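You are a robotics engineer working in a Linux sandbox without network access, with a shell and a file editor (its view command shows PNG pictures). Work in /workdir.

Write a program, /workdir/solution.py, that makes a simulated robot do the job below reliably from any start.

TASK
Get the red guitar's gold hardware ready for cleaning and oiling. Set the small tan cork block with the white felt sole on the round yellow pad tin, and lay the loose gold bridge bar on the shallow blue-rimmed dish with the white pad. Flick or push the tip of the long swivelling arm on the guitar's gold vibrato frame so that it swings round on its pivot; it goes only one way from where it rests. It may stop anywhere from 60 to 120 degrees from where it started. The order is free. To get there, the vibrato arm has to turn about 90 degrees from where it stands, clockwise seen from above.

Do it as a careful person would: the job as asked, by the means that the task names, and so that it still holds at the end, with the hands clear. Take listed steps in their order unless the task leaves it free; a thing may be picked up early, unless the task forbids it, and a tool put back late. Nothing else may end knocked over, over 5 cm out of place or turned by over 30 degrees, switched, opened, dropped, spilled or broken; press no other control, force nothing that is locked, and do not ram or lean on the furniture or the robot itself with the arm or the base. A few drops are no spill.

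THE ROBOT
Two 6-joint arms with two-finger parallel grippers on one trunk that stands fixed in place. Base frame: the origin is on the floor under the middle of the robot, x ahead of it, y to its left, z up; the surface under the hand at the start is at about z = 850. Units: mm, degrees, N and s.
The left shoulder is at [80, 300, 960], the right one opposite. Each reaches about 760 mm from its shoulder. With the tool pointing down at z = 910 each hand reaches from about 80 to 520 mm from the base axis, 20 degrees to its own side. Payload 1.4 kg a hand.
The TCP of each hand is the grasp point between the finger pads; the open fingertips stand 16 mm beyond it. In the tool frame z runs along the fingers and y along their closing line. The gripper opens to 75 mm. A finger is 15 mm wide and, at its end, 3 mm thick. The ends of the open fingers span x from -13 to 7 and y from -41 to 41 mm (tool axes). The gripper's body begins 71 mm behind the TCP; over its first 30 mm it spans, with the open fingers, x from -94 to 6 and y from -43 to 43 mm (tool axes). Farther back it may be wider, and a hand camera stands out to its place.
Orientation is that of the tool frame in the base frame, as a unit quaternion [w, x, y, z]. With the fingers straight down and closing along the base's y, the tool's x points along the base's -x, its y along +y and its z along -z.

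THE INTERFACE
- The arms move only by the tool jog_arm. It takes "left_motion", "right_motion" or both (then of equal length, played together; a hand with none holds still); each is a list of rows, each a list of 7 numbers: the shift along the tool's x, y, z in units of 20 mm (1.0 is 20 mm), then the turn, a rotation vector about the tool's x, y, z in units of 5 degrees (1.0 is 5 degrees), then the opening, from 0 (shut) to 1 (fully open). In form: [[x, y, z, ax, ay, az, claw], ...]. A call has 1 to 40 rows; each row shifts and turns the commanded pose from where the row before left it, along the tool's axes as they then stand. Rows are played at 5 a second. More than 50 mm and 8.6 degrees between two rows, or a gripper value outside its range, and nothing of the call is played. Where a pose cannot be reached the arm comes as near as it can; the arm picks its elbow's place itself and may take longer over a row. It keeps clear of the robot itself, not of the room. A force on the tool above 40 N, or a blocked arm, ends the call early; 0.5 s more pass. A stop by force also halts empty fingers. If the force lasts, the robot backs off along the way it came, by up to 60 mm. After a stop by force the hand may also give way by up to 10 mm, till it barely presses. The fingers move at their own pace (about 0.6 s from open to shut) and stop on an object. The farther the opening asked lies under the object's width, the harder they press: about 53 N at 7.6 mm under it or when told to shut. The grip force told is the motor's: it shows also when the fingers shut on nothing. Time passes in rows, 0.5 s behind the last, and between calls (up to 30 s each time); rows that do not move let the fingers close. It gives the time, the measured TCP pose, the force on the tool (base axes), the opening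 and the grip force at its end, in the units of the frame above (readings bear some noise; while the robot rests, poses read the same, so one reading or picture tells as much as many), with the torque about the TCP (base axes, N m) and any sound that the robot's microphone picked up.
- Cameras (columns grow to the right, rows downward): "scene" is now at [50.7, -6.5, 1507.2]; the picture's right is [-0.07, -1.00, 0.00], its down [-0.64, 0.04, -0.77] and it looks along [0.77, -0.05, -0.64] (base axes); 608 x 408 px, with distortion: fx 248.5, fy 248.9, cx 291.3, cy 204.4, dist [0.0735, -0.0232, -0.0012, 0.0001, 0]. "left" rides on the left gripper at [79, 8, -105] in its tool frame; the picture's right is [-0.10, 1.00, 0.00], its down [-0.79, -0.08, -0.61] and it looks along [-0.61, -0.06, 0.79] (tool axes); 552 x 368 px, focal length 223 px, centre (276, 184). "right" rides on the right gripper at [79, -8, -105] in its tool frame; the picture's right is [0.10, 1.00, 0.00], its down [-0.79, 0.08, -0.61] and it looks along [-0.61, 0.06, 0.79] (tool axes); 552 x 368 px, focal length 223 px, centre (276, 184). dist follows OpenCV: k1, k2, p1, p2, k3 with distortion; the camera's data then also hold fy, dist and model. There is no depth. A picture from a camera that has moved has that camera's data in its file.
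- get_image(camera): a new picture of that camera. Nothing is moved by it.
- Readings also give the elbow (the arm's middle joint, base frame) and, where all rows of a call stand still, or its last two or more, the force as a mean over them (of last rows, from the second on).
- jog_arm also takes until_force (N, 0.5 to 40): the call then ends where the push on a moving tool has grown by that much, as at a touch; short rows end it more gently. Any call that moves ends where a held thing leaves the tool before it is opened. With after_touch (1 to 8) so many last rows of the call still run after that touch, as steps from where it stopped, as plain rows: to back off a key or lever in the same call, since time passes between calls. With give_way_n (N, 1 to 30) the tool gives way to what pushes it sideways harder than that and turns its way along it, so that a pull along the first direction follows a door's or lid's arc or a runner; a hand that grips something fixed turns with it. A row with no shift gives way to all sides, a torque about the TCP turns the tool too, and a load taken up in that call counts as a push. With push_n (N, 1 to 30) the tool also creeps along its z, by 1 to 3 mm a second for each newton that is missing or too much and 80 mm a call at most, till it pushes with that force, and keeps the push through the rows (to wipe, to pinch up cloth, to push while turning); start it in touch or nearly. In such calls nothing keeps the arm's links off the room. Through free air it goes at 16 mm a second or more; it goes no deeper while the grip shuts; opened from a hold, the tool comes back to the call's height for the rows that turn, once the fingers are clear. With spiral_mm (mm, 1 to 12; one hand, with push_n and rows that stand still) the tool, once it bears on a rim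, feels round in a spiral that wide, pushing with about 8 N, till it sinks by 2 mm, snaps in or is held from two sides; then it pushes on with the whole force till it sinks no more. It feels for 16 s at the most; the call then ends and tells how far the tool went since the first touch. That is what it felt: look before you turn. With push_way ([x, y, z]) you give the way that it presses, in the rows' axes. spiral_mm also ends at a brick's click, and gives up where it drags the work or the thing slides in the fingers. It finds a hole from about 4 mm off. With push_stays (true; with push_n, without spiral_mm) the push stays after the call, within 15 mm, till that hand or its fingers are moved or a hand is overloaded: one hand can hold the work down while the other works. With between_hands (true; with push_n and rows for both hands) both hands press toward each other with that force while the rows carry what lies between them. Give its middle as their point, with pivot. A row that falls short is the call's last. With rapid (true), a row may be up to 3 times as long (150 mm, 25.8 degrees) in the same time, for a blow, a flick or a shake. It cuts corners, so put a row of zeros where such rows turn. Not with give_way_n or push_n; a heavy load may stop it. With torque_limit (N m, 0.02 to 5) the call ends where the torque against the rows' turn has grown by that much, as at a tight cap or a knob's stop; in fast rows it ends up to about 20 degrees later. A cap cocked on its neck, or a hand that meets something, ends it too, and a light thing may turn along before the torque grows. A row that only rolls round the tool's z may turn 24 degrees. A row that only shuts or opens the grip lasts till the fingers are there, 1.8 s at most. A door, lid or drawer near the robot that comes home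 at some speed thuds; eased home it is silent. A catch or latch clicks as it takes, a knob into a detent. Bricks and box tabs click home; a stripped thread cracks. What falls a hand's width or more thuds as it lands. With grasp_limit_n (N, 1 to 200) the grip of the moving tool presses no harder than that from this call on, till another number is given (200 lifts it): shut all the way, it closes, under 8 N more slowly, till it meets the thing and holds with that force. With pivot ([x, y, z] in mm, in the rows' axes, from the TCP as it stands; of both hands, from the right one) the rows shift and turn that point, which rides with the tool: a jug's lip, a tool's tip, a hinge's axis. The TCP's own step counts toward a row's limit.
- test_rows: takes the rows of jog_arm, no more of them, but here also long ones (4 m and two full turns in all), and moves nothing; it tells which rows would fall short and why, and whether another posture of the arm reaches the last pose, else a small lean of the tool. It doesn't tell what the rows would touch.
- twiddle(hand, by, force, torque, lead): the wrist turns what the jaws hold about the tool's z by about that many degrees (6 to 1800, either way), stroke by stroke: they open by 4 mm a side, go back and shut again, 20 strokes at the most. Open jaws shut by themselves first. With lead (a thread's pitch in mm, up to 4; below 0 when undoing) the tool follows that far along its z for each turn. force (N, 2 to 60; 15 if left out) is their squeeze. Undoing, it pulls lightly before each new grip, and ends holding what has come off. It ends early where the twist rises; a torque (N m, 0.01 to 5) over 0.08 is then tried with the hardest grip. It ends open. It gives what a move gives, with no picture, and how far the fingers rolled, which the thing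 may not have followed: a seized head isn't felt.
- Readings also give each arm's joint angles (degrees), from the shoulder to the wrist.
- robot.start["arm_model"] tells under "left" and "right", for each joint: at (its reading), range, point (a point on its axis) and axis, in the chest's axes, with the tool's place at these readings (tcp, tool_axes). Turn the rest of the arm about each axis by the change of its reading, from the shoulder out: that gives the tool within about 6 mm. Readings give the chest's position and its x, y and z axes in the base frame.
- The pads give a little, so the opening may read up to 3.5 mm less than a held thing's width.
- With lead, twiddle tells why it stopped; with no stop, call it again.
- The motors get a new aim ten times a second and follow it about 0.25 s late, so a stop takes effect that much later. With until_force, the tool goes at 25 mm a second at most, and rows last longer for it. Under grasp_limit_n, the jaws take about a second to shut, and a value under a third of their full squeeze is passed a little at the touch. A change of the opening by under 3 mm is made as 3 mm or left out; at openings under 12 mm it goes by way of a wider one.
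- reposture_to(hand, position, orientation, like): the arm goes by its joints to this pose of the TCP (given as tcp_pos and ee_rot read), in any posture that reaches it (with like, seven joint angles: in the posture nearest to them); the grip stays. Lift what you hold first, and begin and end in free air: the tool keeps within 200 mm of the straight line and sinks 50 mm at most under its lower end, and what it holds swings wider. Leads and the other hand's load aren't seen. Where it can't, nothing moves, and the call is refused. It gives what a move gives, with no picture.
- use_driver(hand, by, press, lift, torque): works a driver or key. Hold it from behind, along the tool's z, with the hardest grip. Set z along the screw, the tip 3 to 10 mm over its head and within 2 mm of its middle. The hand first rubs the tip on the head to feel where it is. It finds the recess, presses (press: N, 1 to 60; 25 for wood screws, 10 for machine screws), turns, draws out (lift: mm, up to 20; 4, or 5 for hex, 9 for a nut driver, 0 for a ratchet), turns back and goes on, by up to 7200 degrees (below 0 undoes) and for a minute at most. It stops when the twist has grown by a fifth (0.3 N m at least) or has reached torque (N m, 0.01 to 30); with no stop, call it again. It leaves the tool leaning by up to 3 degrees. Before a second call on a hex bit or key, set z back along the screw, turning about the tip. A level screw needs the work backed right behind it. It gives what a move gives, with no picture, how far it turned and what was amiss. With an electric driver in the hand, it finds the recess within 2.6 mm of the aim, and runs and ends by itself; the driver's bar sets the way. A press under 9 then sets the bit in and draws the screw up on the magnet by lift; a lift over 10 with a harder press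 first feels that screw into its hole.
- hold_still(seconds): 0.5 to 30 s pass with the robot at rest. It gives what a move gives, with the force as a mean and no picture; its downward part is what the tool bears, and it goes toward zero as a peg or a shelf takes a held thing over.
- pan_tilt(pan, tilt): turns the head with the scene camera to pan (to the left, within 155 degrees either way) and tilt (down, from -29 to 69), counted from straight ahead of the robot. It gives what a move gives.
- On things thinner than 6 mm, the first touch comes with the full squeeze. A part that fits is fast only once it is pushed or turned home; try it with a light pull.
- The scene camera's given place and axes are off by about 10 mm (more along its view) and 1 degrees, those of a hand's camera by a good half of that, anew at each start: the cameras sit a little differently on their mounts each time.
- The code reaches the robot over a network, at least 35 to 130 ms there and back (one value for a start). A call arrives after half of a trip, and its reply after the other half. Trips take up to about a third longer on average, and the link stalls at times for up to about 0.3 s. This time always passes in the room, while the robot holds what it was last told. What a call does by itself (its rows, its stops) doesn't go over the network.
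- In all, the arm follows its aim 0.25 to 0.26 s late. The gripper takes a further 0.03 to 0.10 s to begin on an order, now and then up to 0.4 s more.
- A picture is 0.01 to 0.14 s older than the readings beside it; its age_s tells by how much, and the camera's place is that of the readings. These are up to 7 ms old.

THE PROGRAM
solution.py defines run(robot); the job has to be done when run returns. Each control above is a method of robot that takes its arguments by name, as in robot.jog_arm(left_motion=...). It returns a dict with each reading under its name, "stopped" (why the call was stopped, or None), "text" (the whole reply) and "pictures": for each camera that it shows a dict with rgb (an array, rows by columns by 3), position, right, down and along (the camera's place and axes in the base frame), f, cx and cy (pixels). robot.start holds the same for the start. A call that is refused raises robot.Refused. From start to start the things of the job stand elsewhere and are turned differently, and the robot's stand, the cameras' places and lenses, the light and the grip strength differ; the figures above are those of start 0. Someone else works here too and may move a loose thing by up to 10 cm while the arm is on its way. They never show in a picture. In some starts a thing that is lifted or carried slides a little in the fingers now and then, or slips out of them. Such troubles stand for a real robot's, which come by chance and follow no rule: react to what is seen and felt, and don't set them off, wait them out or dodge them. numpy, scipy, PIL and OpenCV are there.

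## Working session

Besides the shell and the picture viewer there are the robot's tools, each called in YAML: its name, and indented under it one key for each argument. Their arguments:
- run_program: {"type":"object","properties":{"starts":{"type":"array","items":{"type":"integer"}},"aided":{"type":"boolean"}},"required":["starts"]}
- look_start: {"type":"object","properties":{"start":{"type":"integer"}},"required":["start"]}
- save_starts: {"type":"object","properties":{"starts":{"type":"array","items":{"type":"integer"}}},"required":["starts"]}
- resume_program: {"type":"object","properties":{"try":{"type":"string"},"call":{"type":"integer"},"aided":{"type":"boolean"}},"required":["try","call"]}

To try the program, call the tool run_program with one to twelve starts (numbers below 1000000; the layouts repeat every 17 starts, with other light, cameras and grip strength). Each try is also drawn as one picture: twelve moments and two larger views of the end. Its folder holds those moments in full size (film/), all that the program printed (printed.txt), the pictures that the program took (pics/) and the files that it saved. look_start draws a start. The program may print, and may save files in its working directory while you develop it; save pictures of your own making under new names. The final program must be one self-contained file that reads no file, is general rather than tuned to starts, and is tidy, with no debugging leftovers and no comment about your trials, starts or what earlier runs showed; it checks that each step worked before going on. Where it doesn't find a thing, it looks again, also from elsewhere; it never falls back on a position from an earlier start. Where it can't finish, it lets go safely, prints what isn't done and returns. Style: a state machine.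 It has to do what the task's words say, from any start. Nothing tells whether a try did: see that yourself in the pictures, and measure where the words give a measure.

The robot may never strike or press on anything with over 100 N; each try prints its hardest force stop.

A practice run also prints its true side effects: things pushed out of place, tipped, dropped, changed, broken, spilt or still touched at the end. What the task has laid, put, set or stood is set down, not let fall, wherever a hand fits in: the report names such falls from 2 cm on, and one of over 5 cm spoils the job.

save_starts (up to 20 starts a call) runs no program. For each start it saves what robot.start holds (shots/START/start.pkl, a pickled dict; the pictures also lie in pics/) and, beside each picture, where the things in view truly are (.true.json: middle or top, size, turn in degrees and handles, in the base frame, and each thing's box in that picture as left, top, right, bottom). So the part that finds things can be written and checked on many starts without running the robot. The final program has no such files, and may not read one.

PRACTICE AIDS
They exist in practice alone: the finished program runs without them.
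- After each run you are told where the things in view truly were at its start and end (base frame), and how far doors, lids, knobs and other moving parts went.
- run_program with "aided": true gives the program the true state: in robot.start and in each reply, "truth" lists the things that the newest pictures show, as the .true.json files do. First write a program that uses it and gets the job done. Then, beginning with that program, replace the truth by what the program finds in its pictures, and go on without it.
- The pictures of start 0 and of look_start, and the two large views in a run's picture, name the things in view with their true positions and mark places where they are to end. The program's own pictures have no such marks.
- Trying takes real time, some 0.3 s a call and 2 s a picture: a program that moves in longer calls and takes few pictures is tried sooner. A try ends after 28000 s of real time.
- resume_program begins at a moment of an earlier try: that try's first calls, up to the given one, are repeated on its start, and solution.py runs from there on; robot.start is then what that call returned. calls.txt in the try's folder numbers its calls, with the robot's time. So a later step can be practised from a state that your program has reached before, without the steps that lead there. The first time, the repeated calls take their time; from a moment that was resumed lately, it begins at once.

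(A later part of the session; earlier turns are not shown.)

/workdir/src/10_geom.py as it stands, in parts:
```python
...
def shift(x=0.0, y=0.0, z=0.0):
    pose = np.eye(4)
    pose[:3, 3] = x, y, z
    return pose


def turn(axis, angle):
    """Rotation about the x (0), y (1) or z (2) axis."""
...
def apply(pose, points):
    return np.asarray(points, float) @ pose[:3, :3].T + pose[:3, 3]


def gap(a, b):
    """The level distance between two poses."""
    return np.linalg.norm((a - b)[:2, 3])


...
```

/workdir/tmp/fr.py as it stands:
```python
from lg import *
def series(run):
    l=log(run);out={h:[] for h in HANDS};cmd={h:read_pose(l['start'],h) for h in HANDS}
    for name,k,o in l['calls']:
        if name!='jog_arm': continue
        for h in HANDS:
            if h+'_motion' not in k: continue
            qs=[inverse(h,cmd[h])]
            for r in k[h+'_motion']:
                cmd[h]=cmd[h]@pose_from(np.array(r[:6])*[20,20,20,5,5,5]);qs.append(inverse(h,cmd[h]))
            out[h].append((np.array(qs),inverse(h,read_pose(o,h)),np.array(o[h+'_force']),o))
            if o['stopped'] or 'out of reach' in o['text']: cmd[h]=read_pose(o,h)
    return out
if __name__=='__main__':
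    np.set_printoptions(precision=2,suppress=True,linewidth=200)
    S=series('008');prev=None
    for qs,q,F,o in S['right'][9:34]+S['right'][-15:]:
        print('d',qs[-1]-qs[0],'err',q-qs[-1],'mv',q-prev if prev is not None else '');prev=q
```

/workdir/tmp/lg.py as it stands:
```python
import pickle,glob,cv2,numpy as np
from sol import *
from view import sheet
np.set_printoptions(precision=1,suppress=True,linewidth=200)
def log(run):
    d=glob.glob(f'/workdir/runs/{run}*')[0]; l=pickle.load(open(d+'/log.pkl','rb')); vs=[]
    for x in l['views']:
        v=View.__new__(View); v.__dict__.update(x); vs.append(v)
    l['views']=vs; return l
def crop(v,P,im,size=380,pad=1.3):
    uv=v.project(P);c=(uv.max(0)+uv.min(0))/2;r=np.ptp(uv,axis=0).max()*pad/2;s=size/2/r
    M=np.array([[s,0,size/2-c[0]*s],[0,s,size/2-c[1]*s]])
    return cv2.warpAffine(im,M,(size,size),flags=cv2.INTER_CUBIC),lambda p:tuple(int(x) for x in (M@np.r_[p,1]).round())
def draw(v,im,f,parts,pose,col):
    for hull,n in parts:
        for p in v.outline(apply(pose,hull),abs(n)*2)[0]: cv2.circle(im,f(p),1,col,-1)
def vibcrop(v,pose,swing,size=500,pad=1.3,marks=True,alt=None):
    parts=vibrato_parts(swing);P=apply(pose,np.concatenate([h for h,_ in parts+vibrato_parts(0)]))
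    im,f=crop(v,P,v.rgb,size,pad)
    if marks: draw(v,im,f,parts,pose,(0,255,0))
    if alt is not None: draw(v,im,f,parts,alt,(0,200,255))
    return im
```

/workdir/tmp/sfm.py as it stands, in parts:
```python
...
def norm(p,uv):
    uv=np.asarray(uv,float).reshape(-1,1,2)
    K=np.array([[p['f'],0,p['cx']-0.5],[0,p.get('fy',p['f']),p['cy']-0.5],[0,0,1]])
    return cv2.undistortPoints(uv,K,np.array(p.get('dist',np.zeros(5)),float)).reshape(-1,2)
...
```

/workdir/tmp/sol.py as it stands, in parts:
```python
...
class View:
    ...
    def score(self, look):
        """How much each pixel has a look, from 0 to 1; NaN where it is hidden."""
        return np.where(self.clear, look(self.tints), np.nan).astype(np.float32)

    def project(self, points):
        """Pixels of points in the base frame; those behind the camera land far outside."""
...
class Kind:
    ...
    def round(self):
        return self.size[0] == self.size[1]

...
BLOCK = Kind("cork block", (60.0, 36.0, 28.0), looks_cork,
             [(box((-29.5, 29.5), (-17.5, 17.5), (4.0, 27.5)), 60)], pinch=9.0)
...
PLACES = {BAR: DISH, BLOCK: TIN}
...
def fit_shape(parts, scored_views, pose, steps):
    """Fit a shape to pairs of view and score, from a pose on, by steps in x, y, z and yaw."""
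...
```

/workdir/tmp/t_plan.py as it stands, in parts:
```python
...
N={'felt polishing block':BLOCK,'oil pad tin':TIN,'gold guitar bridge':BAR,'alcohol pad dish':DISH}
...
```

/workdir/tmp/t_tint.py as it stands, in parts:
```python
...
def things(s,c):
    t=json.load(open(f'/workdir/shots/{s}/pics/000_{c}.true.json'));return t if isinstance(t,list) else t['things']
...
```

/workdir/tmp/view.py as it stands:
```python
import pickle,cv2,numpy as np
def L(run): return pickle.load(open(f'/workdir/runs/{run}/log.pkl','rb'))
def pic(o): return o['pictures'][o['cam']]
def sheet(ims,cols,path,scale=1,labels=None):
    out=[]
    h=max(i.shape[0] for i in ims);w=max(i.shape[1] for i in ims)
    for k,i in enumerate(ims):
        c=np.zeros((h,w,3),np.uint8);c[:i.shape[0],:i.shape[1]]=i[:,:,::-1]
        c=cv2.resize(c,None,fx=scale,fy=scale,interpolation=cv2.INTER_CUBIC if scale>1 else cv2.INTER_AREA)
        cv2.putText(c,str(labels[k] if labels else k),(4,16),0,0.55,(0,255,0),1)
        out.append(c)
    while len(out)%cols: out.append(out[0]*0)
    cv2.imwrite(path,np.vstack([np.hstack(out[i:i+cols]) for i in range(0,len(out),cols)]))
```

run_program:
  starts: [0,3,8]
  aided: true

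```text
start 0: the program ran to its end; ended at 222 s after 159 calls; force stops 0; side effects: none; picture: runs/009_start0/film.png
truly, at the start (base frame, mm): felt polishing block middle [494.0, -92.0, 864.0], turned 25.0 degrees; oil pad tin middle [479.0, -271.0, 856.0], turned -111.0 degrees; gold guitar bridge middle [462.0, -25.0, 857.0], turned 20.0 degrees; alcohol pad dish middle [476.0, 188.0, 856.0], turned -147.0 degrees; vibrato arm middle [813.0, -21.0, 942.0], turned to 0.0 degrees (shut 0.0, open 130.0); guitar pick middle [448.0, -450.0, 851.0], turned -90.0 degrees; guitar pick middle [596.0, -321.0, 851.0], turned 40.0 degrees; gold control knob middle [400.0, -70.0, 857.0], turned -90.0 degrees; gold control knob middle [635.0, 280.0, 857.0], turned -90.0 degrees; gold control knob middle [598.0, 172.0, 857.0], turned -90.0 degrees; gold control knob middle [620.0, 210.0, 857.0], turned -90.0 degrees; felt oil dauber middle [610.0, 430.0, 877.0], turned -55.0 degrees; soldering block middle [620.0, -485.0, 859.0], turned -90.0 degrees; guitar pick middle [692.0, -379.0, 853.0], turned 110.0 degrees; tone link middle [747.0, 148.0, 905.0]; neck tone pot middle [762.0, 177.0, 914.0], turned -118.0 degrees
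truly, at the end (base frame, mm): felt polishing block middle [479.0, -274.0, 875.0], turned -1.0 degrees; oil pad tin middle [479.0, -271.0, 856.0], turned -111.0 degrees; gold guitar bridge middle [479.0, 188.0, 867.0], turned 59.0 degrees; alcohol pad dish middle [476.0, 188.0, 856.0], turned -147.0 degrees; vibrato arm middle [820.0, 42.0, 942.0], turned to 78.5 degrees (shut 0.0, open 130.0); guitar pick middle [448.0, -450.0, 851.0], turned -90.0 degrees; felt oil dauber middle [610.0, 430.0, 877.0], turned -55.0 degrees; guitar pick middle [596.0, -321.0, 851.0], turned 40.0 degrees; soldering block middle [620.0, -485.0, 859.0], turned -90.0 degrees; gold control knob middle [635.0, 280.0, 857.0], turned -90.0 degrees; gold control knob middle [400.0, -70.0, 857.0], turned -90.0 degrees; gold control knob middle [620.0, 210.0, 857.0], turned -90.0 degrees; gold control knob middle [598.0, 172.0, 857.0], turned -90.0 degrees; guitar pick middle [692.0, -379.0, 853.0], turned 110.0 degrees; brass wool tip cleaner middle [650.0, -670.0, 863.0], turned -90.0 degrees; gauss meter middle [774.0, 515.0, 863.0], turned -78.0 degrees
truly, parts that move: vibrato arm turns from 0 (shut) to 130 (open) degrees: 0 at the start, 0 to 78.5 on the way, 78.5 at the end; meter key slides from 0 (shut) to 2 (open) mm: -0 at the start, -0 to -0 on the way, -0 at the end; neck tone pot shaft turns from 0 (shut) to 300 (open) degrees: 95 at the start, 95 to 95 on the way, 95 at the end; bridge tone pot shaft turns from 0 (shut) to 300 (open) degrees: 205 at the start, 205 to 205 on the way, 205 at the end; vibrato rocker turns from -2 (shut) to 12 (open) degrees: -0 at the start, -0.2 to 1.1 on the way, 0.2 at the end; bridge volume pot shaft turns from 0 (shut) to 300 (open) degrees: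 260 at the start, 260 to 260 on the way, 260 at the end
CaSuChAiPuGaSuChAiPuGaSuChReGrCaSuChReGrCaPlSuChReGrCaPlSuChFi t 222.3 swing 81

start 3: the program ran to its end; ended at 143 s after 111 calls; force stops 0; side effects: none; picture: runs/009_start3/film.png
truly, at the start (base frame, mm): felt polishing block middle [467.0, 17.0, 864.0], turned 53.0 degrees; oil pad tin middle [507.0, -78.0, 856.0], turned 150.0 degrees; gold guitar bridge middle [528.0, 151.0, 857.0], turned -5.0 degrees; alcohol pad dish middle [411.0, 177.0, 856.0], turned 159.0 degrees; vibrato arm middle [813.0, 79.0, 942.0], turned to 0.0 degrees (shut 0.0, open 130.0); guitar pick middle [448.0, -350.0, 851.0], turned -90.0 degrees; gold control knob middle [598.0, 272.0, 857.0], turned -90.0 degrees; guitar pick middle [596.0, -221.0, 851.0], turned 40.0 degrees; gold control knob middle [620.0, 310.0, 857.0], turned -90.0 degrees; soldering block middle [620.0, -385.0, 859.0], turned -90.0 degrees; gold control knob middle [635.0, 380.0, 857.0], turned -90.0 degrees; gold control knob middle [400.0, 30.0, 857.0], turned -90.0 degrees; guitar pick middle [692.0, -279.0, 853.0], turned 110.0 degrees; felt oil dauber middle [610.0, 530.0, 877.0], turned -55.0 degrees; tone link middle [747.0, 248.0, 905.0]; guitar pick middle [750.0, -297.0, 853.0], turned -15.0 degrees
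truly, at the end (base frame, mm): felt polishing block middle [507.0, -81.0, 875.0], turned 45.0 degrees; oil pad tin middle [507.0, -78.0, 856.0], turned 150.0 degrees; gold guitar bridge middle [410.0, 177.0, 868.0], turned 1.0 degrees; alcohol pad dish middle [411.0, 177.0, 856.0], turned 159.0 degrees; vibrato arm middle [824.0, 145.0, 942.0], turned to 84.4 degrees (shut 0.0, open 130.0); guitar pick middle [448.0, -350.0, 851.0], turned -90.0 degrees; soldering block middle [620.0, -385.0, 859.0], turned -90.0 degrees; felt oil dauber middle [610.0, 530.0, 877.0], turned -55.0 degrees; gold control knob middle [598.0, 272.0, 857.0], turned -90.0 degrees; gold control knob middle [635.0, 380.0, 857.0], turned -90.0 degrees; gold control knob middle [620.0, 310.0, 857.0], turned -90.0 degrees; guitar pick middle [596.0, -221.0, 851.0], turned 40.0 degrees; brass wool tip cleaner middle [650.0, -570.0, 863.0], turned -90.0 degrees; guitar pick middle [692.0, -279.0, 853.0], turned 110.0 degrees; gold control knob middle [400.0, 30.0, 857.0], turned -90.0 degrees; soldering iron middle [719.0, -470.0, 898.0], turned 180.0 degrees
truly, parts that move: vibrato arm turns from 0 (shut) to 130 (open) degrees: 0 at the start, 0 to 84.4 on the way, 84.4 at the end; bridge tone pot shaft turns from 0 (shut) to 300 (open) degrees: 205 at the start, 205 to 205 on the way, 205 at the end; bridge volume pot shaft turns from 0 (shut) to 300 (open) degrees: 260 at the start, 260 to 260 on the way, 260 at the end; vibrato rocker turns from -2 (shut) to 12 (open) degrees: -0 at the start, -0.5 to 0.2 on the way, 0.2 at the end
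CaSuChAiPuGaSuChReGrCaPlSuChReGrCaPlSuChFi t 142.8 swing 87

start 8: the program ran to its end; ended at 147 s after 116 calls; force stops 0; side effects: none; picture: runs/009_start8/film.png
truly, at the start (base frame, mm): felt polishing block middle [555.0, -63.0, 864.0], turned 56.0 degrees; oil pad tin middle [388.0, -67.0, 856.0], turned -96.0 degrees; gold guitar bridge middle [416.0, 175.0, 857.0], turned -178.0 degrees; alcohol pad dish middle [438.0, 312.0, 856.0], turned 82.0 degrees; vibrato arm middle [813.0, 179.0, 942.0], turned to 0.0 degrees (shut 0.0, open 130.0); guitar pick middle [448.0, -250.0, 851.0], turned -90.0 degrees; gold control knob middle [400.0, 130.0, 857.0], turned -90.0 degrees; soldering block middle [620.0, -285.0, 859.0], turned -90.0 degrees; guitar pick middle [596.0, -121.0, 851.0], turned 40.0 degrees; brass wool tip cleaner middle [650.0, -470.0, 863.0], turned -90.0 degrees; guitar pick middle [692.0, -179.0, 853.0], turned 110.0 degrees; soldering iron middle [719.0, -370.0, 898.0], turned 180.0 degrees; tone link middle [747.0, 348.0, 905.0]; iron stand middle [745.0, -370.0, 878.0], turned -90.0 degrees; copper earth claw middle [595.0, -605.0, 854.0], turned -65.0 degrees; guitar pick middle [750.0, -197.0, 853.0], turned -15.0 degrees
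truly, at the end (base frame, mm): felt polishing block middle [383.0, -60.0, 875.0], turned 60.0 degrees; oil pad tin middle [388.0, -67.0, 856.0], turned -96.0 degrees; gold guitar bridge middle [441.0, 310.0, 868.0], turned -150.0 degrees; alcohol pad dish middle [438.0, 312.0, 856.0], turned 82.0 degrees; vibrato arm middle [825.0, 246.0, 942.0], turned to 85.2 degrees (shut 0.0, open 130.0); guitar pick middle [448.0, -250.0, 851.0], turned -90.0 degrees; gold control knob middle [598.0, 372.0, 857.0], turned -90.0 degrees; gold control knob middle [620.0, 410.0, 857.0], turned -90.0 degrees; gold control knob middle [400.0, 130.0, 857.0], turned -90.0 degrees; gold control knob middle [635.0, 480.0, 857.0], turned -90.0 degrees; soldering block middle [620.0, -285.0, 859.0], turned -90.0 degrees; brass wool tip cleaner middle [650.0, -470.0, 863.0], turned -90.0 degrees; copper earth claw middle [595.0, -605.0, 854.0], turned -65.0 degrees; felt oil dauber middle [610.0, 630.0, 877.0], turned -55.0 degrees; copper earth claw middle [655.0, -600.0, 854.0], turned 70.0 degrees; copper earth claw middle [625.0, -660.0, 854.0], turned -140.0 degrees
truly, parts that move: vibrato arm turns from 0 (shut) to 130 (open) degrees: 0 at the start, 0 to 85.2 on the way, 85.2 at the end; vibrato rocker turns from -2 (shut) to 12 (open) degrees: -0 at the start, -0.4 to 0.2 on the way, 0.2 at the end; bridge tone pot shaft turns from 0 (shut) to 300 (open) degrees: 205 at the start, 205 to 205 on the way, 205 at the end; bridge volume pot shaft turns from 0 (shut) to 300 (open) degrees: 260 at the start, 260 to 260 on the way, 260 at the end
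CaSuChAiPuGaSuChReGrCaPlSuChReGrCaPlSuChFi t 147.2 swing 86
```

```bash
cd /workdir; cp solution.py tmp/solution_v009.py; awk '/^AIM/{p=1} p' runs/009_start0/log.txt | grep -v '^      [lrs] ' | cut -c1-150 | head -130
```

```text
AIM call 38 t 49.7 cpu 12
   mv 39 r [ 675.9  -12.4 1044.8] err [-2.5  0.2  1.8] rot [-0.   0.1 -0.1] e 44/45 F [-13.1  -4.2  -3.2] w 11.1
  view 16 right
   mv 41 r [ 732.1 -102.   992. ] err [ 1.  -1.4 -1. ] rot [ 0.  -0.3  0.2] e 42/44 F [-10.3  -1.6   0.8] w 11.1
  view 17 right
  solve [ 68 103  65 184 144 116  93  38  26  47  88  65  59  62  86  72  62] 
  vib [856.2   6.8 935.1] -113 swing 0.0 (np.float64(0.5385774132403606), np.float64(1.0), (np.float64(-1.0), np.float32(0.40547067))) [0.0]
PUSH call 42 t 57.4 cpu 15
   mv 43 r [776.3 -95.4 965.4] err [1.  0.1 0.7] rot [-0.1 -0.2 -0.2] e 23/26 F [9.1 1.8 0.3] w 11.1
   mv 44 r [776.3 -96.8 933.3] err [ 0.9 -1.3 -1.5] rot [ 0.2 -0.   0. ] e 27/30 F [9.8 2.6 0.3] w 11.1
  settle [ 0.9 -1.3 -1.5]
   mv 45 r [773.6 -86.3 931. ] err [ 1.2 -2.5 -3.7] rot [-0.  -0.3  0.1] e 28/31 F [14.8  3.5 -1.8] w 11.1
  settle [ 1.2 -2.5 -3.7]
   mv 46 r [763.8 -77.1 924.1] err [ -2.9  -0.6 -10.5] rot [ 1.3  0.4 -0.3] e 30/32 F [ 2.1 -0.8 -1.3] w 11.1
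   mv 47 r [764.  -78.4 926. ] err [-2.7 -1.9 -8.6] rot [ 1.6  0.7 -0.1] e 30/32 F [-7.7 -1.7 -2.8] w 10.9
  settle [-2.7 -1.9 -8.6]
   mv 48 r [761.6 -74.7 925.9] err [ 0.2 -6.1 -8.6] rot [1.6 0.1 0.3] e 30/32 F [ 9.7  0.9 -1.3] w 11.1
   mv 49 r [760.3 -71.  926.4] err [-1.  -2.4 -8.1] rot [ 1.2  0.4 -0.4] e 30/32 F [ 8.9  1.4 -1.6] w 11.1
  settle [-1.  -2.4 -8.1]
   mv 50 r [754.  -60.4 926.8] err [-2.5 -0.1 -7.7] rot [1.2 0.7 0. ] e 32/34 F [10.6  1.7 -1.7] w 11.1
   mv 51 r [754.2 -60.5 927.1] err [-2.3 -0.2 -7.4] rot [ 1.2  0.6 -0.1] e 32/34 F [-4.  -1.9 -3.4] w 10.9
  settle [-2.3 -0.2 -7.4]
   mv 52 r [751.8 -55.8 928. ] err [-0.5 -4.2 -6.4] rot [1.7 0.4 0.2] e 31/33 F [ 4.5  0.8 -1.8] w 10.9
   mv 53 r [749.5 -51.1 927.5] err [-2.8  0.5 -7. ] rot [1.6 1.  0.2] e 31/33 F [ 9.1  1.5 -2.8] w 10.9
  settle [-2.8  0.5 -7. ]
   mv 54 r [745.3 -42.  926.7] err [-3.6  0.5 -7.7] rot [ 1.1  0.8 -0.3] e 32/34 F [ 4.1  0.1 -2.6] w 11.1
   mv 55 r [746.2 -44.3 927.2] err [-2.7 -1.8 -7.2] rot [ 1.6  0.6 -0. ] e 31/33 F [-6.7 -2.4 -1.3] w 10.9
  settle [-2.7 -1.8 -7.2]
   mv 56 r [749.1 -32.9 942.7] err [3.3 0.3 8.3] rot [-1.1 -0.8  0.2] e 30/32 F [ 0.5 -0.3 -0.5] w 11.1
   mv 57 r [747.  -32.6 937.1] err [1.1 0.7 2.7] rot [-0.6 -0.1 -0.1] e 31/33 F [-7.6 -1.5 -0.5] w 11.3
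  settle [1.1 0.7 2.7]
   mv 58 r [745.2 -27.  937.1] err [ 1.6 -3.2  2.6] rot [-0.1 -0.6  0.1] e 31/33 F [ 2.4 -0.1  1.4] w 11.1
  settle [ 1.6 -3.2  2.6]
   mv 59 r [742.6 -14.7 936.9] err [ 0.6 -0.4  2.4] rot [ 0.3 -0.3  0.1] e 29/32 F [-13.5  -5.8   1. ] w 11.1
  settle [ 0.6 -0.4  2.4]
   mv 60 r [741.4  -3.7 938.3] err [0.3 0.9 3.6] rot [-0.1 -0.3  0. ] e 28/30 F [-3.3 -2.7  1.6] w 11.3
  settle [0.3 0.9 3.6]
   mv 61 r [742.2   3.5 938. ] err [ 1.4 -1.4  3.3] rot [-0.2 -0.3  0. ] e 27/29 F [-8.4 -3.4  0.6] w 11.1
  settle [ 1.4 -1.4  3.3]
   mv 62 r [743.2  13.5 937.7] err [ 2.  -0.8  2.8] rot [-0.6 -0.5 -0.1] e 25/28 F [-6.3 -2.9  0.4] w 11.1
  settle [ 2.  -0.8  2.8]
   mv 63 r [742.3  23.8 936.8] err [0.1 0.2 1.8] rot [-0.1 -0.2  0.1] e 23/26 F [-9.6 -4.5  0.7] w 11.1
  settle [0.1 0.2 1.8]
   mv 64 r [726.7   6.6 973.1] err [ -0.3  -2.1 -12.7] rot [ 2.2  0.1 -0.5] e 34/36 F [10.   4.4  0.7] w 11.1
GAUGE call 64 t 91.8 cpu 16
   mv 65 r [692.8  -3.7 983.2] err [-1.4 -0.2 -1.9] rot [0.3 0.2 0.3] e 44/45 F [10.5  4.7 -0.1] w 11.1
  view 18 right
   mv 67 r [ 689.3  -12.1 1033.3] err [ 1.2 -0.2 -1.8] rot [ 0.2  0.2 -0.1] e 39/41 F [-3.6 -0.3 -2.5] w 11.1
  view 19 right
  vib [856.2   6.8 935.1] -113 swing 49.0 (np.float64(49.0), np.float32(0.24195501)) [49.7]
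SURVEY call 68 t 94.0 cpu 16
   mv 69 r [ 328.  -417.9  994.9] err [-2.   2.1  4.9] rot [ 0.2 -0.8  0.3] e 82/83 F [ 6.1 -1.   2.1] w 75.0
  view 20 scene
  find cork block [489.5 -93.3 850. ] 26 c 0.87 v 1.00
  find cork block [ 456.6 -277.9  861.5] 146 c 0.06 v 1.00
  find pad tin [ 475.1 -271.2  850. ] 0 c 0.88 v 1.00
  find bridge bar [457.8 -27.1 850. ] 21 c 0.82 v 1.00
  find bridge bar [445.  160.1 861.5] 0 c 0.00 v 1.00
  find dish [469.9 185.1 850. ] 0 c 0.32 v 1.00
CHOOSE call 71 t 98.9 cpu 16
AIM call 71 t 98.9 cpu 16
   mv 72 l [ 699.4   65.9 1036.1] err [1.1 1.3 1. ] rot [ 0.3 -0.   0.3] e 45/47 F [-10.9   6.3  -1.7] w 10.5
  view 21 left
   mv 74 l [698.6  12.9 986.7] err [-1.8 -4.   1.6] rot [-0.1 -0.6 -0. ] e 44/46 F [-11.5   8.   -0.8] w 10.5
  view 22 left
  solve [ 67 114 103 217 167 112  97  39  26  47  89  65  58  65  96  85  61 159 170] 
  vib [856.2   7.8 935.5] -112 swing 49.0 (np.float64(0.4383618584994612), np.float64(1.0), (np.float64(50.0), np.float32(0.2334536))) [49.7]
PUSH call 75 t 106.2 cpu 21
   mv 76 l [729.5  -1.7 965.1] err [-0.6 -0.1  0.3] rot [ 0.4 -0.1  0.1] e 27/30 F [ 2.7 -2.2  1.2] w 10.5
   mv 77 l [729.9  -0.5 932.8] err [-0.2  1.1 -2. ] rot [ 0.2  0.2 -0.2] e 32/34 F [-0.8  0.4  2.3] w 10.5
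  settle [-0.2  1.1 -2. ]
   mv 78 l [733.9   8.8 930.5] err [-1.5 -0.4 -4.2] rot [0.4 0.1 0.4] e 32/34 F [-16.2   7.2   0.6] w 10.5
  settle [-1.5 -0.4 -4.2]
   mv 79 l [736.   21.5 925.3] err [-0.7  3.  -9.4] rot [ 0.9  0.7 -0.1] e 33/35 F [ 7.6 -3.3 -1.2] w 10.5
   mv 80 l [735.1  18.5 926.4] err [-1.7 -0.  -8.4] rot [ 1.   0.5 -0.1] e 33/35 F [ 0.8 -0.2 -3.6] w 10.5
  settle [-1.7 -0.  -8.4]
   mv 81 l [736.8  26.7 926.8] err [-2.1 -1.  -7.8] rot [1.1 0.2 0.1] e 33/35 F [15.  -7.2 -3.6] w 10.5
   mv 82 l [736.8  27.8 927.3] err [-2.2  0.1 -7.3] rot [ 1.1  0.5 -0.1] e 33/35 F [ 7.8 -4.9 -3. ] w 10.5
  settle [-2.2  0.1 -7.3]
   mv 83 l [739.5  37.4 926.3] err [-2.4  0.7 -8.3] rot [1.2 0.6 0.3] e 33/35 F [-7.5  2.4 -3.1] w 10.5
   mv 84 l [739.6  38.2 927.4] err [-2.3  1.5 -7.2] rot [ 1.3  0.8 -0.3] e 33/35 F [-9.4  3.9 -5.3] w 10.5
  settle [-2.3  1.5 -7.2]
   mv 85 l [743.2  47.4 927.9] err [-2.3  1.9 -6.7] rot [ 1.5  0.6 -0.2] e 33/35 F [ 9.4 -5.4 -4.7] w 10.3
   mv 86 l [742.1  45.2 927.4] err [-3.4 -0.3 -7.2] rot [1.5 0.5 0.1] e 33/35 F [ 1.3 -0.4 -3.2] w 10.3
  settle [-3.4 -0.3 -7.2]
   mv 87 l [745.9  53.7 926.3] err [-3.6 -0.4 -8.4] rot [2.1 0.4 0.2] e 33/35 F [-13.    5.1  -2.2] w 10.5
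   mv 88 l [751.8  55.3 940.2] err [2.3 1.2 5.5] rot [-0.9 -0.3 -0. ] e 32/34 F [-10.3   3.4  -1.3] w 10.5
  settle [2.3 1.2 5.5]
   mv 89 l [754.4  60.9 940.8] err [ 0.1 -1.5  6.1] rot [-0.1 -0.5  0.1] e 31/33 F [-11.5   3.7   0.2] w 10.5
   mv 90 l [755.9  63.7 938.5] err [1.7 1.3 3.7] rot [-0.6 -0.3 -0.1] e 32/34 F [ 2.7 -1.6  2. ] w 10.5
  settle [1.7 1.3 3.7]
   mv 91 l [759.3  68.5 937.9] err [-0.2 -1.8  3.1] rot [-0.1 -0.5 -0. ] e 31/33 F [-9.3  2.1  0.8] w 10.5
  settle [-0.2 -1.8  3.1]
   mv 92 l [739.2  67.3 982.4] err [ 0.7  1.  -5.8] rot [ 0.4  0.4 -0.1] e 37/39 F [ 6.1 -4.  -1.1] w 10.5
GAUGE call 92 t 133.8 cpu 21
   mv 93 l [709.   36.1 984.8] err [ 0.4 -0.4 -0.7] rot [ 0.2 -0.2  0.3] e 43/45 F [ 9.8 -5.4  0.8] w 10.5
  view 23 left
   mv 95 l [ 696.7   68.  1037.4] err [-1.5  2.6  1.9] rot [-0.   0.3 -0.1] e 46/48 F [ 2.7 -1.8 -0.3] w 10.5
  view 24 left
  vib [856.2   7.8 935.5] -112 swing 81.0 (np.float64(81.0), np.float32(0.23073372)) [78.5]
SURVEY call 96 t 135.8 cpu 21
   mv 97 l [329.  420.3 990.4] err [-1.   0.3  0.4] rot [-0.2 -0.2  0. ] e 82/83 F [4.9 2.6 1.5] w 75.0
  view 25 scene
  find cork block [490.3 -93.5 850. ] 26 c 0.86 v 1.00
  find cork block [ 453.5 -265.8  861.5] 110 c 0.05 v 1.00
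  find pad tin [ 475.9 -271.5  850. ] 0 c 0.87 v 1.00
  find bridge bar [458.9 -26.8 850. ] 20 c 0.80 v 1.00
  find bridge bar [444.9 160.1 861.5] 0 c 0.00 v 1.00
  find dish [471.1 185.6 850. ] 0 c 0.32 v 1.00
CHOOSE call 99 t 141.1 cpu 22
REACH call 99 t 141.1 cpu 22
  plan bridge bar ('left', np.float64(1.8), 12.0, 'tilt 30', '[471.1 185.6 861.5] 45')
   mv 100 l [450.9 -27.4 925.3] err [-4.   0.9  0.5] rot [-0.3  0.   0.2] e 32/35 F [-0.7  1.3 -0.3] w 75.0
  view 26 left
  find bridge bar [461.3 -24.1 850. ] 21 c 0.69 v 1.00
  find bridge bar [468.1 180.6 861.5] 0 c 0.00 v 1.00
GRASP call 101 t 145.4 cpu 23
   mv 102 l [455.7 -23.5 883.6] err [-1.7  2.1 -7.7] rot [-0.8  0.5 -0. ] e 40/43 F [ 5.2 -6.6  2.6] w 75.0
   mv 103 l [454.7 -23.1 887.5] err [-2.6  2.6 -3.9] rot [-0.7  0.2  0.4] e 40/43 F [-4.3  4.4 -3.4] w 75.0
   mv 104 l [456.7 -24.8 891.4] err [-0.6  0.9  0. ] rot [ 0.  -0.1  0.2] e 40/42 F [-1.   1.3 -2.4] w 75.0
  settle [-0.6  0.9  0. ]
  view 27 left
  find bridge bar [461.7 -24.  850. ] 21 c 0.66 v 1.00
  find bridge bar [446.1 160.6 861.5] 0 c 0.00 v 0.85
   mv 106 l [457.4 -25.6 869.9] err [-0.3 -0.1 -0. ] rot [0.3 0.2 0. ] e 44/46 F [ 1.8 -2.5  2.9] w 32.3
  settle [-0.3 -0.1 -0. ]
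  grip 0.0 -> 10.7 53.1 [457.4 -25.3 869.4]
CARRY call 107 t 152.3 cpu 23
   mv 108 l [455.6 -23.6 906.4] err [-1.8  1.7 -3.9] rot [-0.6  0.3  0.3] e 36/38 F [ 0.   1.2 -3. ] w 10.7
   mv 109 l [458.7 -26.6 911.6] err [ 1.3 -1.3  1.3] rot [ 0.4 -0.1 -0.1] e 35/38 F [-2.8  3.7 -3.5] w 10.7
```

```bash
cd /workdir; for s in 3 8; do echo == $s; grep -E '^  (vib|find|plan|solve|fingers|!!|grip)' runs/009_start$s/log.txt | cut -c1-130; done
```

```text
== 3
  fingers left True [ 1.4  0.6 -4.9]
  fingers right True [-1.2 -1.2  4.6]
  solve [ 56  95  50 141 106 115  51  36  36  23  82 112  75  70  70] 
  findvib [849.  105.1 943. ] -113 c 0.39
  find cork block [465.1  17.9 850. ] 53 c 0.81 v 1.00
  find pad tin [505.5 -77.5 850. ] 0 c 0.80 v 1.00
  find bridge bar [526.4 151.1 850. ] 176 c 0.85 v 1.00
  find dish [409.2 177.4 850. ] 0 c 0.37 v 1.00
  solve [ 56 101  70 166 105 114  51  36  36  23  91 110  74  82  77  93  85] 
  vib [855.6 107.1 937.6] -112 swing 0.0 (np.float64(0.47751466412777155), np.float64(1.0), (np.float64(0.0), np.float32(0.3746304
  vib [855.6 107.1 937.6] -112 swing 87.0 (np.float64(87.0), np.float32(0.21068792)) [84.4]
  find cork block [465.2  17.6 850. ] 52 c 0.81 v 1.00
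  find cork block [479.3 -70.6 861.5] 149 c 0.11 v 1.00
  find pad tin [505.8 -77.8 850. ] 0 c 0.81 v 1.00
  find bridge bar [526.3 150.9 850. ] 176 c 0.84 v 1.00
  find bridge bar [396.2 162.4 861.5] 0 c 0.00 v 1.00
  find dish [409.4 177.2 850. ] 0 c 0.37 v 1.00
  plan bridge bar ('left', np.float64(0.6), 12.0, 'tilt 15', '[409.4 177.2 861.5] 180')
  find bridge bar [527.3 152.1 850. ] 175 c 0.74 v 1.00
  find bridge bar [406.4 168.2 861.5] 0 c 0.00 v 0.00
  find bridge bar [528.2 153.  850. ] -5 c 0.76 v 1.00
  find bridge bar [402.4 170.2 861.5] 0 c 0.00 v 0.00
  grip 0.0 -> 10.8 55.1 [527.6 152.1 870.7]
  find dish [410.1 178.6 850. ] 0 c 0.48 v 0.79
  grip 32.0 -> 31.8 0.2 [409.5 176.8 882.4]
  grip 75.0 -> 74.6 0.1 [408.6 177.3 940.6]
  find cork block [465.2  17.6 850. ] 52 c 0.81 v 1.00
  find cork block [480.1 -68.8 861.5] 140 c 0.13 v 1.00
  find pad tin [506.  -77.4 850. ] 0 c 0.81 v 1.00
  find bridge bar [416.1 181.1 850. ] -178 c 0.82 v 1.00
  find bridge bar [409.3 177.6 861.5] 2 c 0.79 v 1.00
  plan cork block ('right', np.float64(1.0), 36.0, 'tilt 25', '[506.  -77.4 861.5] 45')
  find cork block [468.3  16.6 850. ] 54 c 0.62 v 1.00
  find cork block [497.1 -85.6 861.5] 81 c 0.17 v 0.27
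  find cork block [468.6  16.8 850. ] 54 c 0.51 v 1.00
  find cork block [489.2 -89.2 861.5] 112 c 0.22 v 0.22
  grip 0.0 -> 35.1 55.1 [468.1  15.5 874.7]
  find pad tin [509.6 -80.6 850. ] 0 c 0.39 v 0.58
  grip 56.0 -> 56.1 0.0 [506.4 -82.9 884.2]
  grip 75.0 -> 75.0 0.0 [505.8 -84.3 936.9]
  find cork block [510.9 -81.1 850. ] 42 c 0.86 v 1.00
  find cork block [502.7 -79.4 861.5] 43 c 0.85 v 1.00
  find bridge bar [416.2 181.  850. ] 1 c 0.81 v 1.00
  find bridge bar [409.7 177.6 861.5] 2 c 0.79 v 1.00
== 8
  fingers left False [-8.6  3.6  4.5]
  fingers left True [-8.6  3.5  5.6]
  fingers right True [ 8.5 -5.5 -3.4]
  solve [ 68  86  37 128 107 124  78  42  51  32 116 164 133  88  68] 
  findvib [842.5 206.6 943. ] -112 c 0.38
  find cork block [548.7 -62.2 850. ] 55 c 0.82 v 1.00
  find pad tin [385.5 -66.1 850. ] 0 c 0.84 v 1.00
  find bridge bar [413.  173.1 850. ] 3 c 0.83 v 1.00
  find dish [433.8 310.2 850. ] 0 c 0.43 v 1.00
  solve [ 67 102  42 160 107 123  78  42  51  32 119 163 131  90  74  56  85] 
  vib [851.9 208.5 938.3] -112 swing 0.0 (np.float64(0.5031151149583899), np.float64(1.0), (np.float64(0.0), np.float32(0.31438625
  vib [851.9 208.5 938.3] -112 swing 86.0 (np.float64(86.0), np.float32(0.22678345)) [85.2]
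  find cork block [549.8 -62.9 850. ] 55 c 0.84 v 1.00
  find cork block [362.5 -69.5 861.5] 129 c 0.07 v 1.00
  find pad tin [385.7 -66.9 850. ] 0 c 0.83 v 1.00
  find bridge bar [413.8 173.5 850. ] 3 c 0.82 v 1.00
  find bridge bar [408.8 285.2 861.5] 0 c 0.00 v 1.00
  find dish [434.7 311.2 850. ] 0 c 0.42 v 1.00
  plan bridge bar ('left', np.float64(0.0), 12.0, 'tilt 0', '[434.7 311.2 861.5] 30')
  find bridge bar [414.  174.8 850. ] 2 c 0.65 v 1.00
  find bridge bar [442.7 282.7 861.5] 32 c 0.00 v 1.00
  find bridge bar [415.3 175.3 850. ] 2 c 0.71 v 1.00
  find bridge bar [433.7 288.  861.5] 43 c 0.00 v 1.00
  grip 0.0 -> 10.9 52.7 [420.7 173.  870. ]
  find dish [435.9 312.7 850. ] 0 c 0.44 v 0.75
  grip 32.0 -> 31.9 0.1 [443.9 312.4 879.4]
  grip 75.0 -> 75.0 0.0 [443.5 312.6 936.4]
  find cork block [549.9 -62.8 850. ] 55 c 0.84 v 1.00
  find cork block [378.8 -78.1 861.5] 12 c 0.07 v 1.00
  find pad tin [385.9 -66.9 850. ] 0 c 0.84 v 1.00
  find bridge bar [446.4 315.2 850. ] 31 c 0.75 v 1.00
  find bridge bar [439.8 309.9 861.5] 31 c 0.73 v 1.00
  plan cork block ('right', np.float64(1.7), 36.0, 'tilt 30', '[385.9 -66.9 861.5] 60')
  find cork block [553.3 -64.8 850. ] 54 c 0.46 v 1.00
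  find cork block [398.6 -59.2 861.5] 110 c 0.76 v 0.03
  find cork block [554.  -66.9 850. ] 55 c 0.39 v 1.00
  find cork block [360.9 -91.9 861.5] 0 c 0.00 v 0.00
  grip 0.0 -> 35.0 52.8 [551.6 -67.8 877.5]
  find pad tin [382.4 -67.4 850. ] 0 c 0.05 v 0.62
  find pad tin [382.4 -67.4 850. ] 0 c 0.05 v 0.62
  find pad tin [384.6 -64.8 850. ] 0 c 0.87 v 0.31
  grip 56.0 -> 56.0 0.1 [380.5 -65.  888.3]
  grip 75.0 -> 75.0 0.0 [380.7 -66.3 946.3]
  find cork block [384.5 -61.5 850. ] 57 c 0.69 v 1.00
  find cork block [378.5 -60.6 861.5] 57 c 0.72 v 1.00
  find bridge bar [446.4 315.2 850. ] 31 c 0.75 v 1.00
  find bridge bar [440.2 310.2 861.5] 31 c 0.72 v 1.00
```

```bash
cd /workdir; awk '/^CARRY/{p=1} p' runs/009_start0/log.txt | grep -v '^      [lrs] ' | cut -c1-250 | head -24; cd tmp; python3 - <<'E'
from lg import *
l=log('009_start8');V=l['views'];print([(i,v.state,v.camera) for i,v in enumerate(V)][19:])
idx=[i for i,v in enumerate(V) if v.state in('REACH','GRASP','PLACE') and v.camera=='right']
ims=[V[i].rgb for i in idx]+[np.dstack([(np.nan_to_num(V[i].score(looks_cork if V[i].state!='PLACE' else looks_yellow),nan=.3)*255).astype(np.uint8)]*3) for i in idx]
for k,i in enumerate(idx[:2]):
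    draw(V[i],ims[3+k],lambda p:tuple(int(round(x)) for x in p),BLOCK.parts,V[i+1].things['cork block'],(0,255,0))
sheet(ims,3,'a.png',.8)
E
```

```text
CARRY call 107 t 152.3 cpu 23
   mv 108 l [455.6 -23.6 906.4] err [-1.8  1.7 -3.9] rot [-0.6  0.3  0.3] e 36/38 F [ 0.   1.2 -3. ] w 10.7
   mv 109 l [458.7 -26.6 911.6] err [ 1.3 -1.3  1.3] rot [ 0.4 -0.1 -0.1] e 35/38 F [-2.8  3.7 -3.5] w 10.7
  settle [ 1.3 -1.3  1.3]
  !! 110 left joints allow a turn about the tool's z of: [180.0, -50.0] ; stopped in row 7 (left hand): the held thing left the tool; the commanded pose is now the measured one
   mv 110 l [462.5  81.6 909.1] err [  -5.2 -101.    -1.3] rot [ 6.6 -0.1 11.3] e 63/64 F [-0.7 -0.3 -0.3] w 0.0
  grip 32.0 -> 31.9 0.0 [462.4  81.5 909.2]
   mv 112 l [461.5  82.5 938.2] err [-0.9  1.  -1.2] rot [-0.3  0.2  0.1] e 57/59 F [ 1.  -0.6 -2.8] w 31.9
  grip 75.0 -> 74.5 0.1 [461.9  82.3 939. ]
SURVEY call 113 t 160.6 cpu 23
   mv 114 l [330.5 418.3 989.9] err [ 0.5 -1.7 -0.1] rot [ 0.2 -0.1  0. ] e 82/83 F [ 0.1 -2.  -0.3] w 74.5
  view 28 scene
  find cork block [490.5 -93.2 850. ] 25 c 0.87 v 1.00
  find cork block [ 453.1 -266.2  861.5] 102 c 0.06 v 1.00
  find pad tin [ 475.4 -271.3  850. ] 0 c 0.88 v 1.00
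  find bridge bar [485.8  15.8 850. ] 42 c 0.72 v 1.00
  find bridge bar [446.1 160.6 861.5] 0 c 0.00 v 1.00
  find dish [471.1 185.8 850. ] 0 c 0.32 v 1.00
CHOOSE call 116 t 164.3 cpu 24
REACH call 116 t 164.3 cpu 24
  plan bridge bar ('left', np.float64(3.5), 12.0, 'tilt 5', '[471.1 185.8 861.5] 60')
   mv 117 l [484.   14.  924.2] err [-0.5 -1.7  0.3] rot [-0.1  0.1  0.6] e 35/38 F [ 6.1 -4.   1.7] w 74.5
  view 29 left
  find bridge bar [490.9  16.8 850. ] 40 c 0.45 v 1.00
[(19, 'GAUGE', 'left'), (20, 'SURVEY', 'scene'), (21, 'REACH', 'left'), (22, 'GRASP', 'left'), (23, 'PLACE', 'left'), (24, 'SURVEY', 'scene'), (25, 'REACH', 'right'), (26, 'GRASP', 'right'), (27, 'PLACE', 'right'), (28, 'PLACE', 'scene'), (29, 'SURVEY', 'scene')]
```

View /workdir/tmp/a.png

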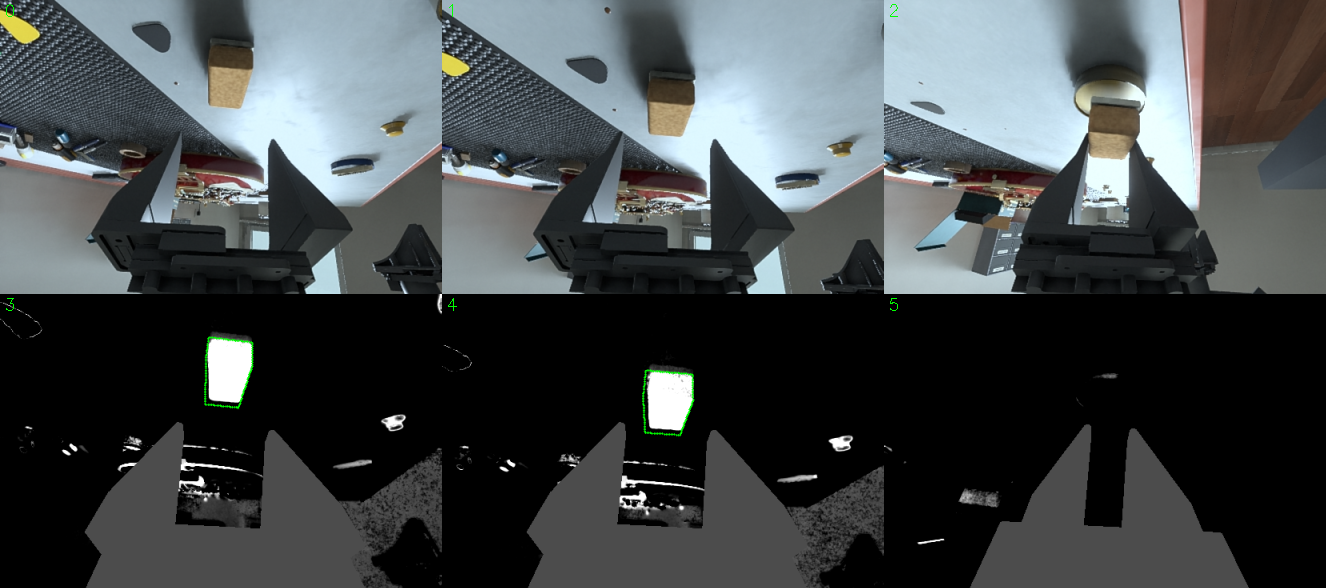

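```bash
cd /workdir/tmp; cat > t_z.py <<'E'
from lg import *
from t_plan import N
import sys
def tr(v): return {N[x['name']]:shift(*x['centre'][:2],x['foot_top_z'][0])@turn(2,x['yaw']) for x in v.truth if x['name'] in N and 'foot_top_z' in x}
if __name__=='__main__':
  for run in sys.argv[1:]:
    l=log(run);V=l['views'];T0=tr(V[14]);line=run
    for k,T in T0.items():
        sv=[]
        for v in V[:14]:
            uv=v.project(apply(T,k.hull))
            if uv.min()>3 and uv[:,0].max()<548 and uv[:,1].max()<364 and k in tr(v) and gap(tr(v)[k],T)<2 and np.linalg.norm((v.pose-T)[:3,3])<330: sv.append((v,v.score(k.look)))
        if len(sv)<2: continue
        f=fit_shape(k.parts,sv,T,(3,3,3,0 if k.round else 3))
        line+=f' | {k.name[-4:]} n{len(sv)} {(f.pose-T)[:3,3]} c{f.contrast:.2f}'
    print(line)
    for v in V:
        if v.state in('REACH','GRASP'):
            for k,T in tr(v).items():
                if k in PLACES and gap(T,v.tool)<30:
                    f=fit_shape(k.parts,[(v,v.score(k.look))],T,(3,3,3,3));print('    ',v.state,v.camera,k.name,(f.pose-T)[:3,3],'%.2f'%f.contrast)
E
python3 t_z.py 008 009_start0 009_start3 009_start8; python3 - <<'E'
from fr import *
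np.set_printoptions(precision=2,suppress=True,linewidth=200)
S=series('009_start0');prev=None
for qs,q,F,o in S['right'][12:26]:
    print('cmd',qs[-1][1:4],'read',q[1:4],'lead',(qs[-1]-q)[1:5],len(qs)-1,np.array(o['right_joint angles'])[[1,3,4]])
E
```

```text
008 | lock n3 [ 0.6  0.1 -6.4] c0.66 | dish n4 [-1.6  2.5 -0.4] c0.43
     REACH right cork block [  3.4   1.6 -10.5] 0.75
     REACH right cork block [ 0.9 -1.3 -5.6] 0.76
     REACH right cork block [ 1.2 -1.1 -5.6] 0.76
     GRASP right cork block [ 2.  -1.5 -6.6] 0.76
     REACH left bridge bar [-5.6 -0.5  8.1] 0.72
     GRASP left bridge bar [ 0.5  0.8 -1.5] 0.69
009_start0 | lock n3 [ 1.1 -0.5 -7.1] c0.65 |  bar n2 [  5.8   7.7 -11.1] c0.50 | dish n4 [-1.5  1.9  0. ] c0.41
     REACH left bridge bar [ 0.9  1.3 -1.9] 0.69
     GRASP left bridge bar [ 1.7  1.8 -2.6] 0.63
     REACH left bridge bar [ 1.1 -0.1  0.9] 0.45
     GRASP left bridge bar [ 1.   0.6 -4.1] 0.45
     REACH right cork block [ 2.9  0.9 -9.9] 0.76
     GRASP right cork block [ 3.8 -1.1 -7.5] 0.73
009_start3 |  tin n4 [-1.4 -1.8 -0.8] c0.39 |  bar n4 [ 0.3  0.7 -2.8] c0.78 | dish n4 [-0.5  3.   1.7] c0.42
     REACH left bridge bar [ 0.5  0.9 -3.2] 0.75
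     GRASP left bridge bar [-0.6  2.3  1.9] 0.75
     REACH right cork block [ 3.2  1.8 -6.4] 0.76
     GRASP right cork block [ 3.6  2.7 -5.8] 0.73
009_start8 | lock n6 [ 0.7  3.4 -9.2] c0.53 |  tin n3 [-1.7 -7.   4.9] c0.21 |  bar n4 [-2.3  0.3  0.2] c0.65
     REACH left bridge bar [-1.5 -0.2 -2.1] 0.66
     GRASP left bridge bar [-0.2  0.2 -1.7] 0.72
     REACH right cork block [  1.1   6.3 -10.9] 0.75
     GRASP right cork block [ 2.3  6.1 -9.9] 0.79
cmd [-22.55  25.25  12.12] read [-23.44  25.74  12.03] lead [ 0.88 -0.49  0.09 -0.09] 7 [66.7 39.2 -1.6]
cmd [-21.28  30.56   6.12] read [-21.77  29.53   6.91] lead [ 0.49  1.04 -0.79  0.26] 5 [68.4 42.9 -6.6]
cmd [-22.83  31.28   5.71] read [-21.87  30.52   5.73] lead [-0.96  0.77 -0.02 -0.22] 5 [68.3 44.  -7.9]
cmd [-24.05  32.11   7.45] read [-23.09  32.48   7.22] lead [-0.96 -0.37  0.23  0.6 ] 3 [67.  45.9 -6.2]
cmd [-24.05  30.89   6.55] read [-23.09  31.74   8.32] lead [-0.97 -0.85 -1.77  0.51] 4 [67.  45.2 -5.2]
cmd [-24.78  32.81   6.07] read [-23.36  32.11   8.51] lead [-1.42  0.7  -2.44  0.7 ] 4 [66.9 45.5 -5.2]
cmd [-25.23  33.06   6.07] read [-23.47  32.36   8.07] lead [-1.77  0.7  -2.    0.71] 3 [66.6 46.  -5.7]
cmd [-25.91  34.02   5.94] read [-24.29  33.66   7.97] lead [-1.61  0.35 -2.03  0.64] 4 [65.9 47.  -5.5]
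cmd [-25.91  32.87   5.94] read [-24.28  33.56   8.05] lead [-1.62 -0.69 -2.11  0.45] 4 [65.9 47.  -5.5]
cmd [-26.13  32.86   6.17] read [-24.32  32.92   9.34] lead [-1.81 -0.05 -3.16  0.57] 4 [65.8 46.4 -4.4]
cmd [-26.13  34.01   6.17] read [-24.38  33.01   9.51] lead [-1.75  0.99 -3.34  0.46] 5 [65.8 46.4 -4.1]
cmd [-25.99  34.08   6.76] read [-24.65  33.98   8.44] lead [-1.35  0.1  -1.68  0.31] 5 [65.5 47.3 -5. ]
cmd [-25.23  32.63   6.76] read [-24.59  33.36   9.45] lead [-0.63 -0.73 -2.69 -0.17] 3 [65.6 46.8 -4.2]
cmd [-24.72  32.55   6.31] read [-24.33  32.22   7.03] lead [-0.39  0.32 -0.72 -0.04] 4 [65.8 45.7 -6.7]
```

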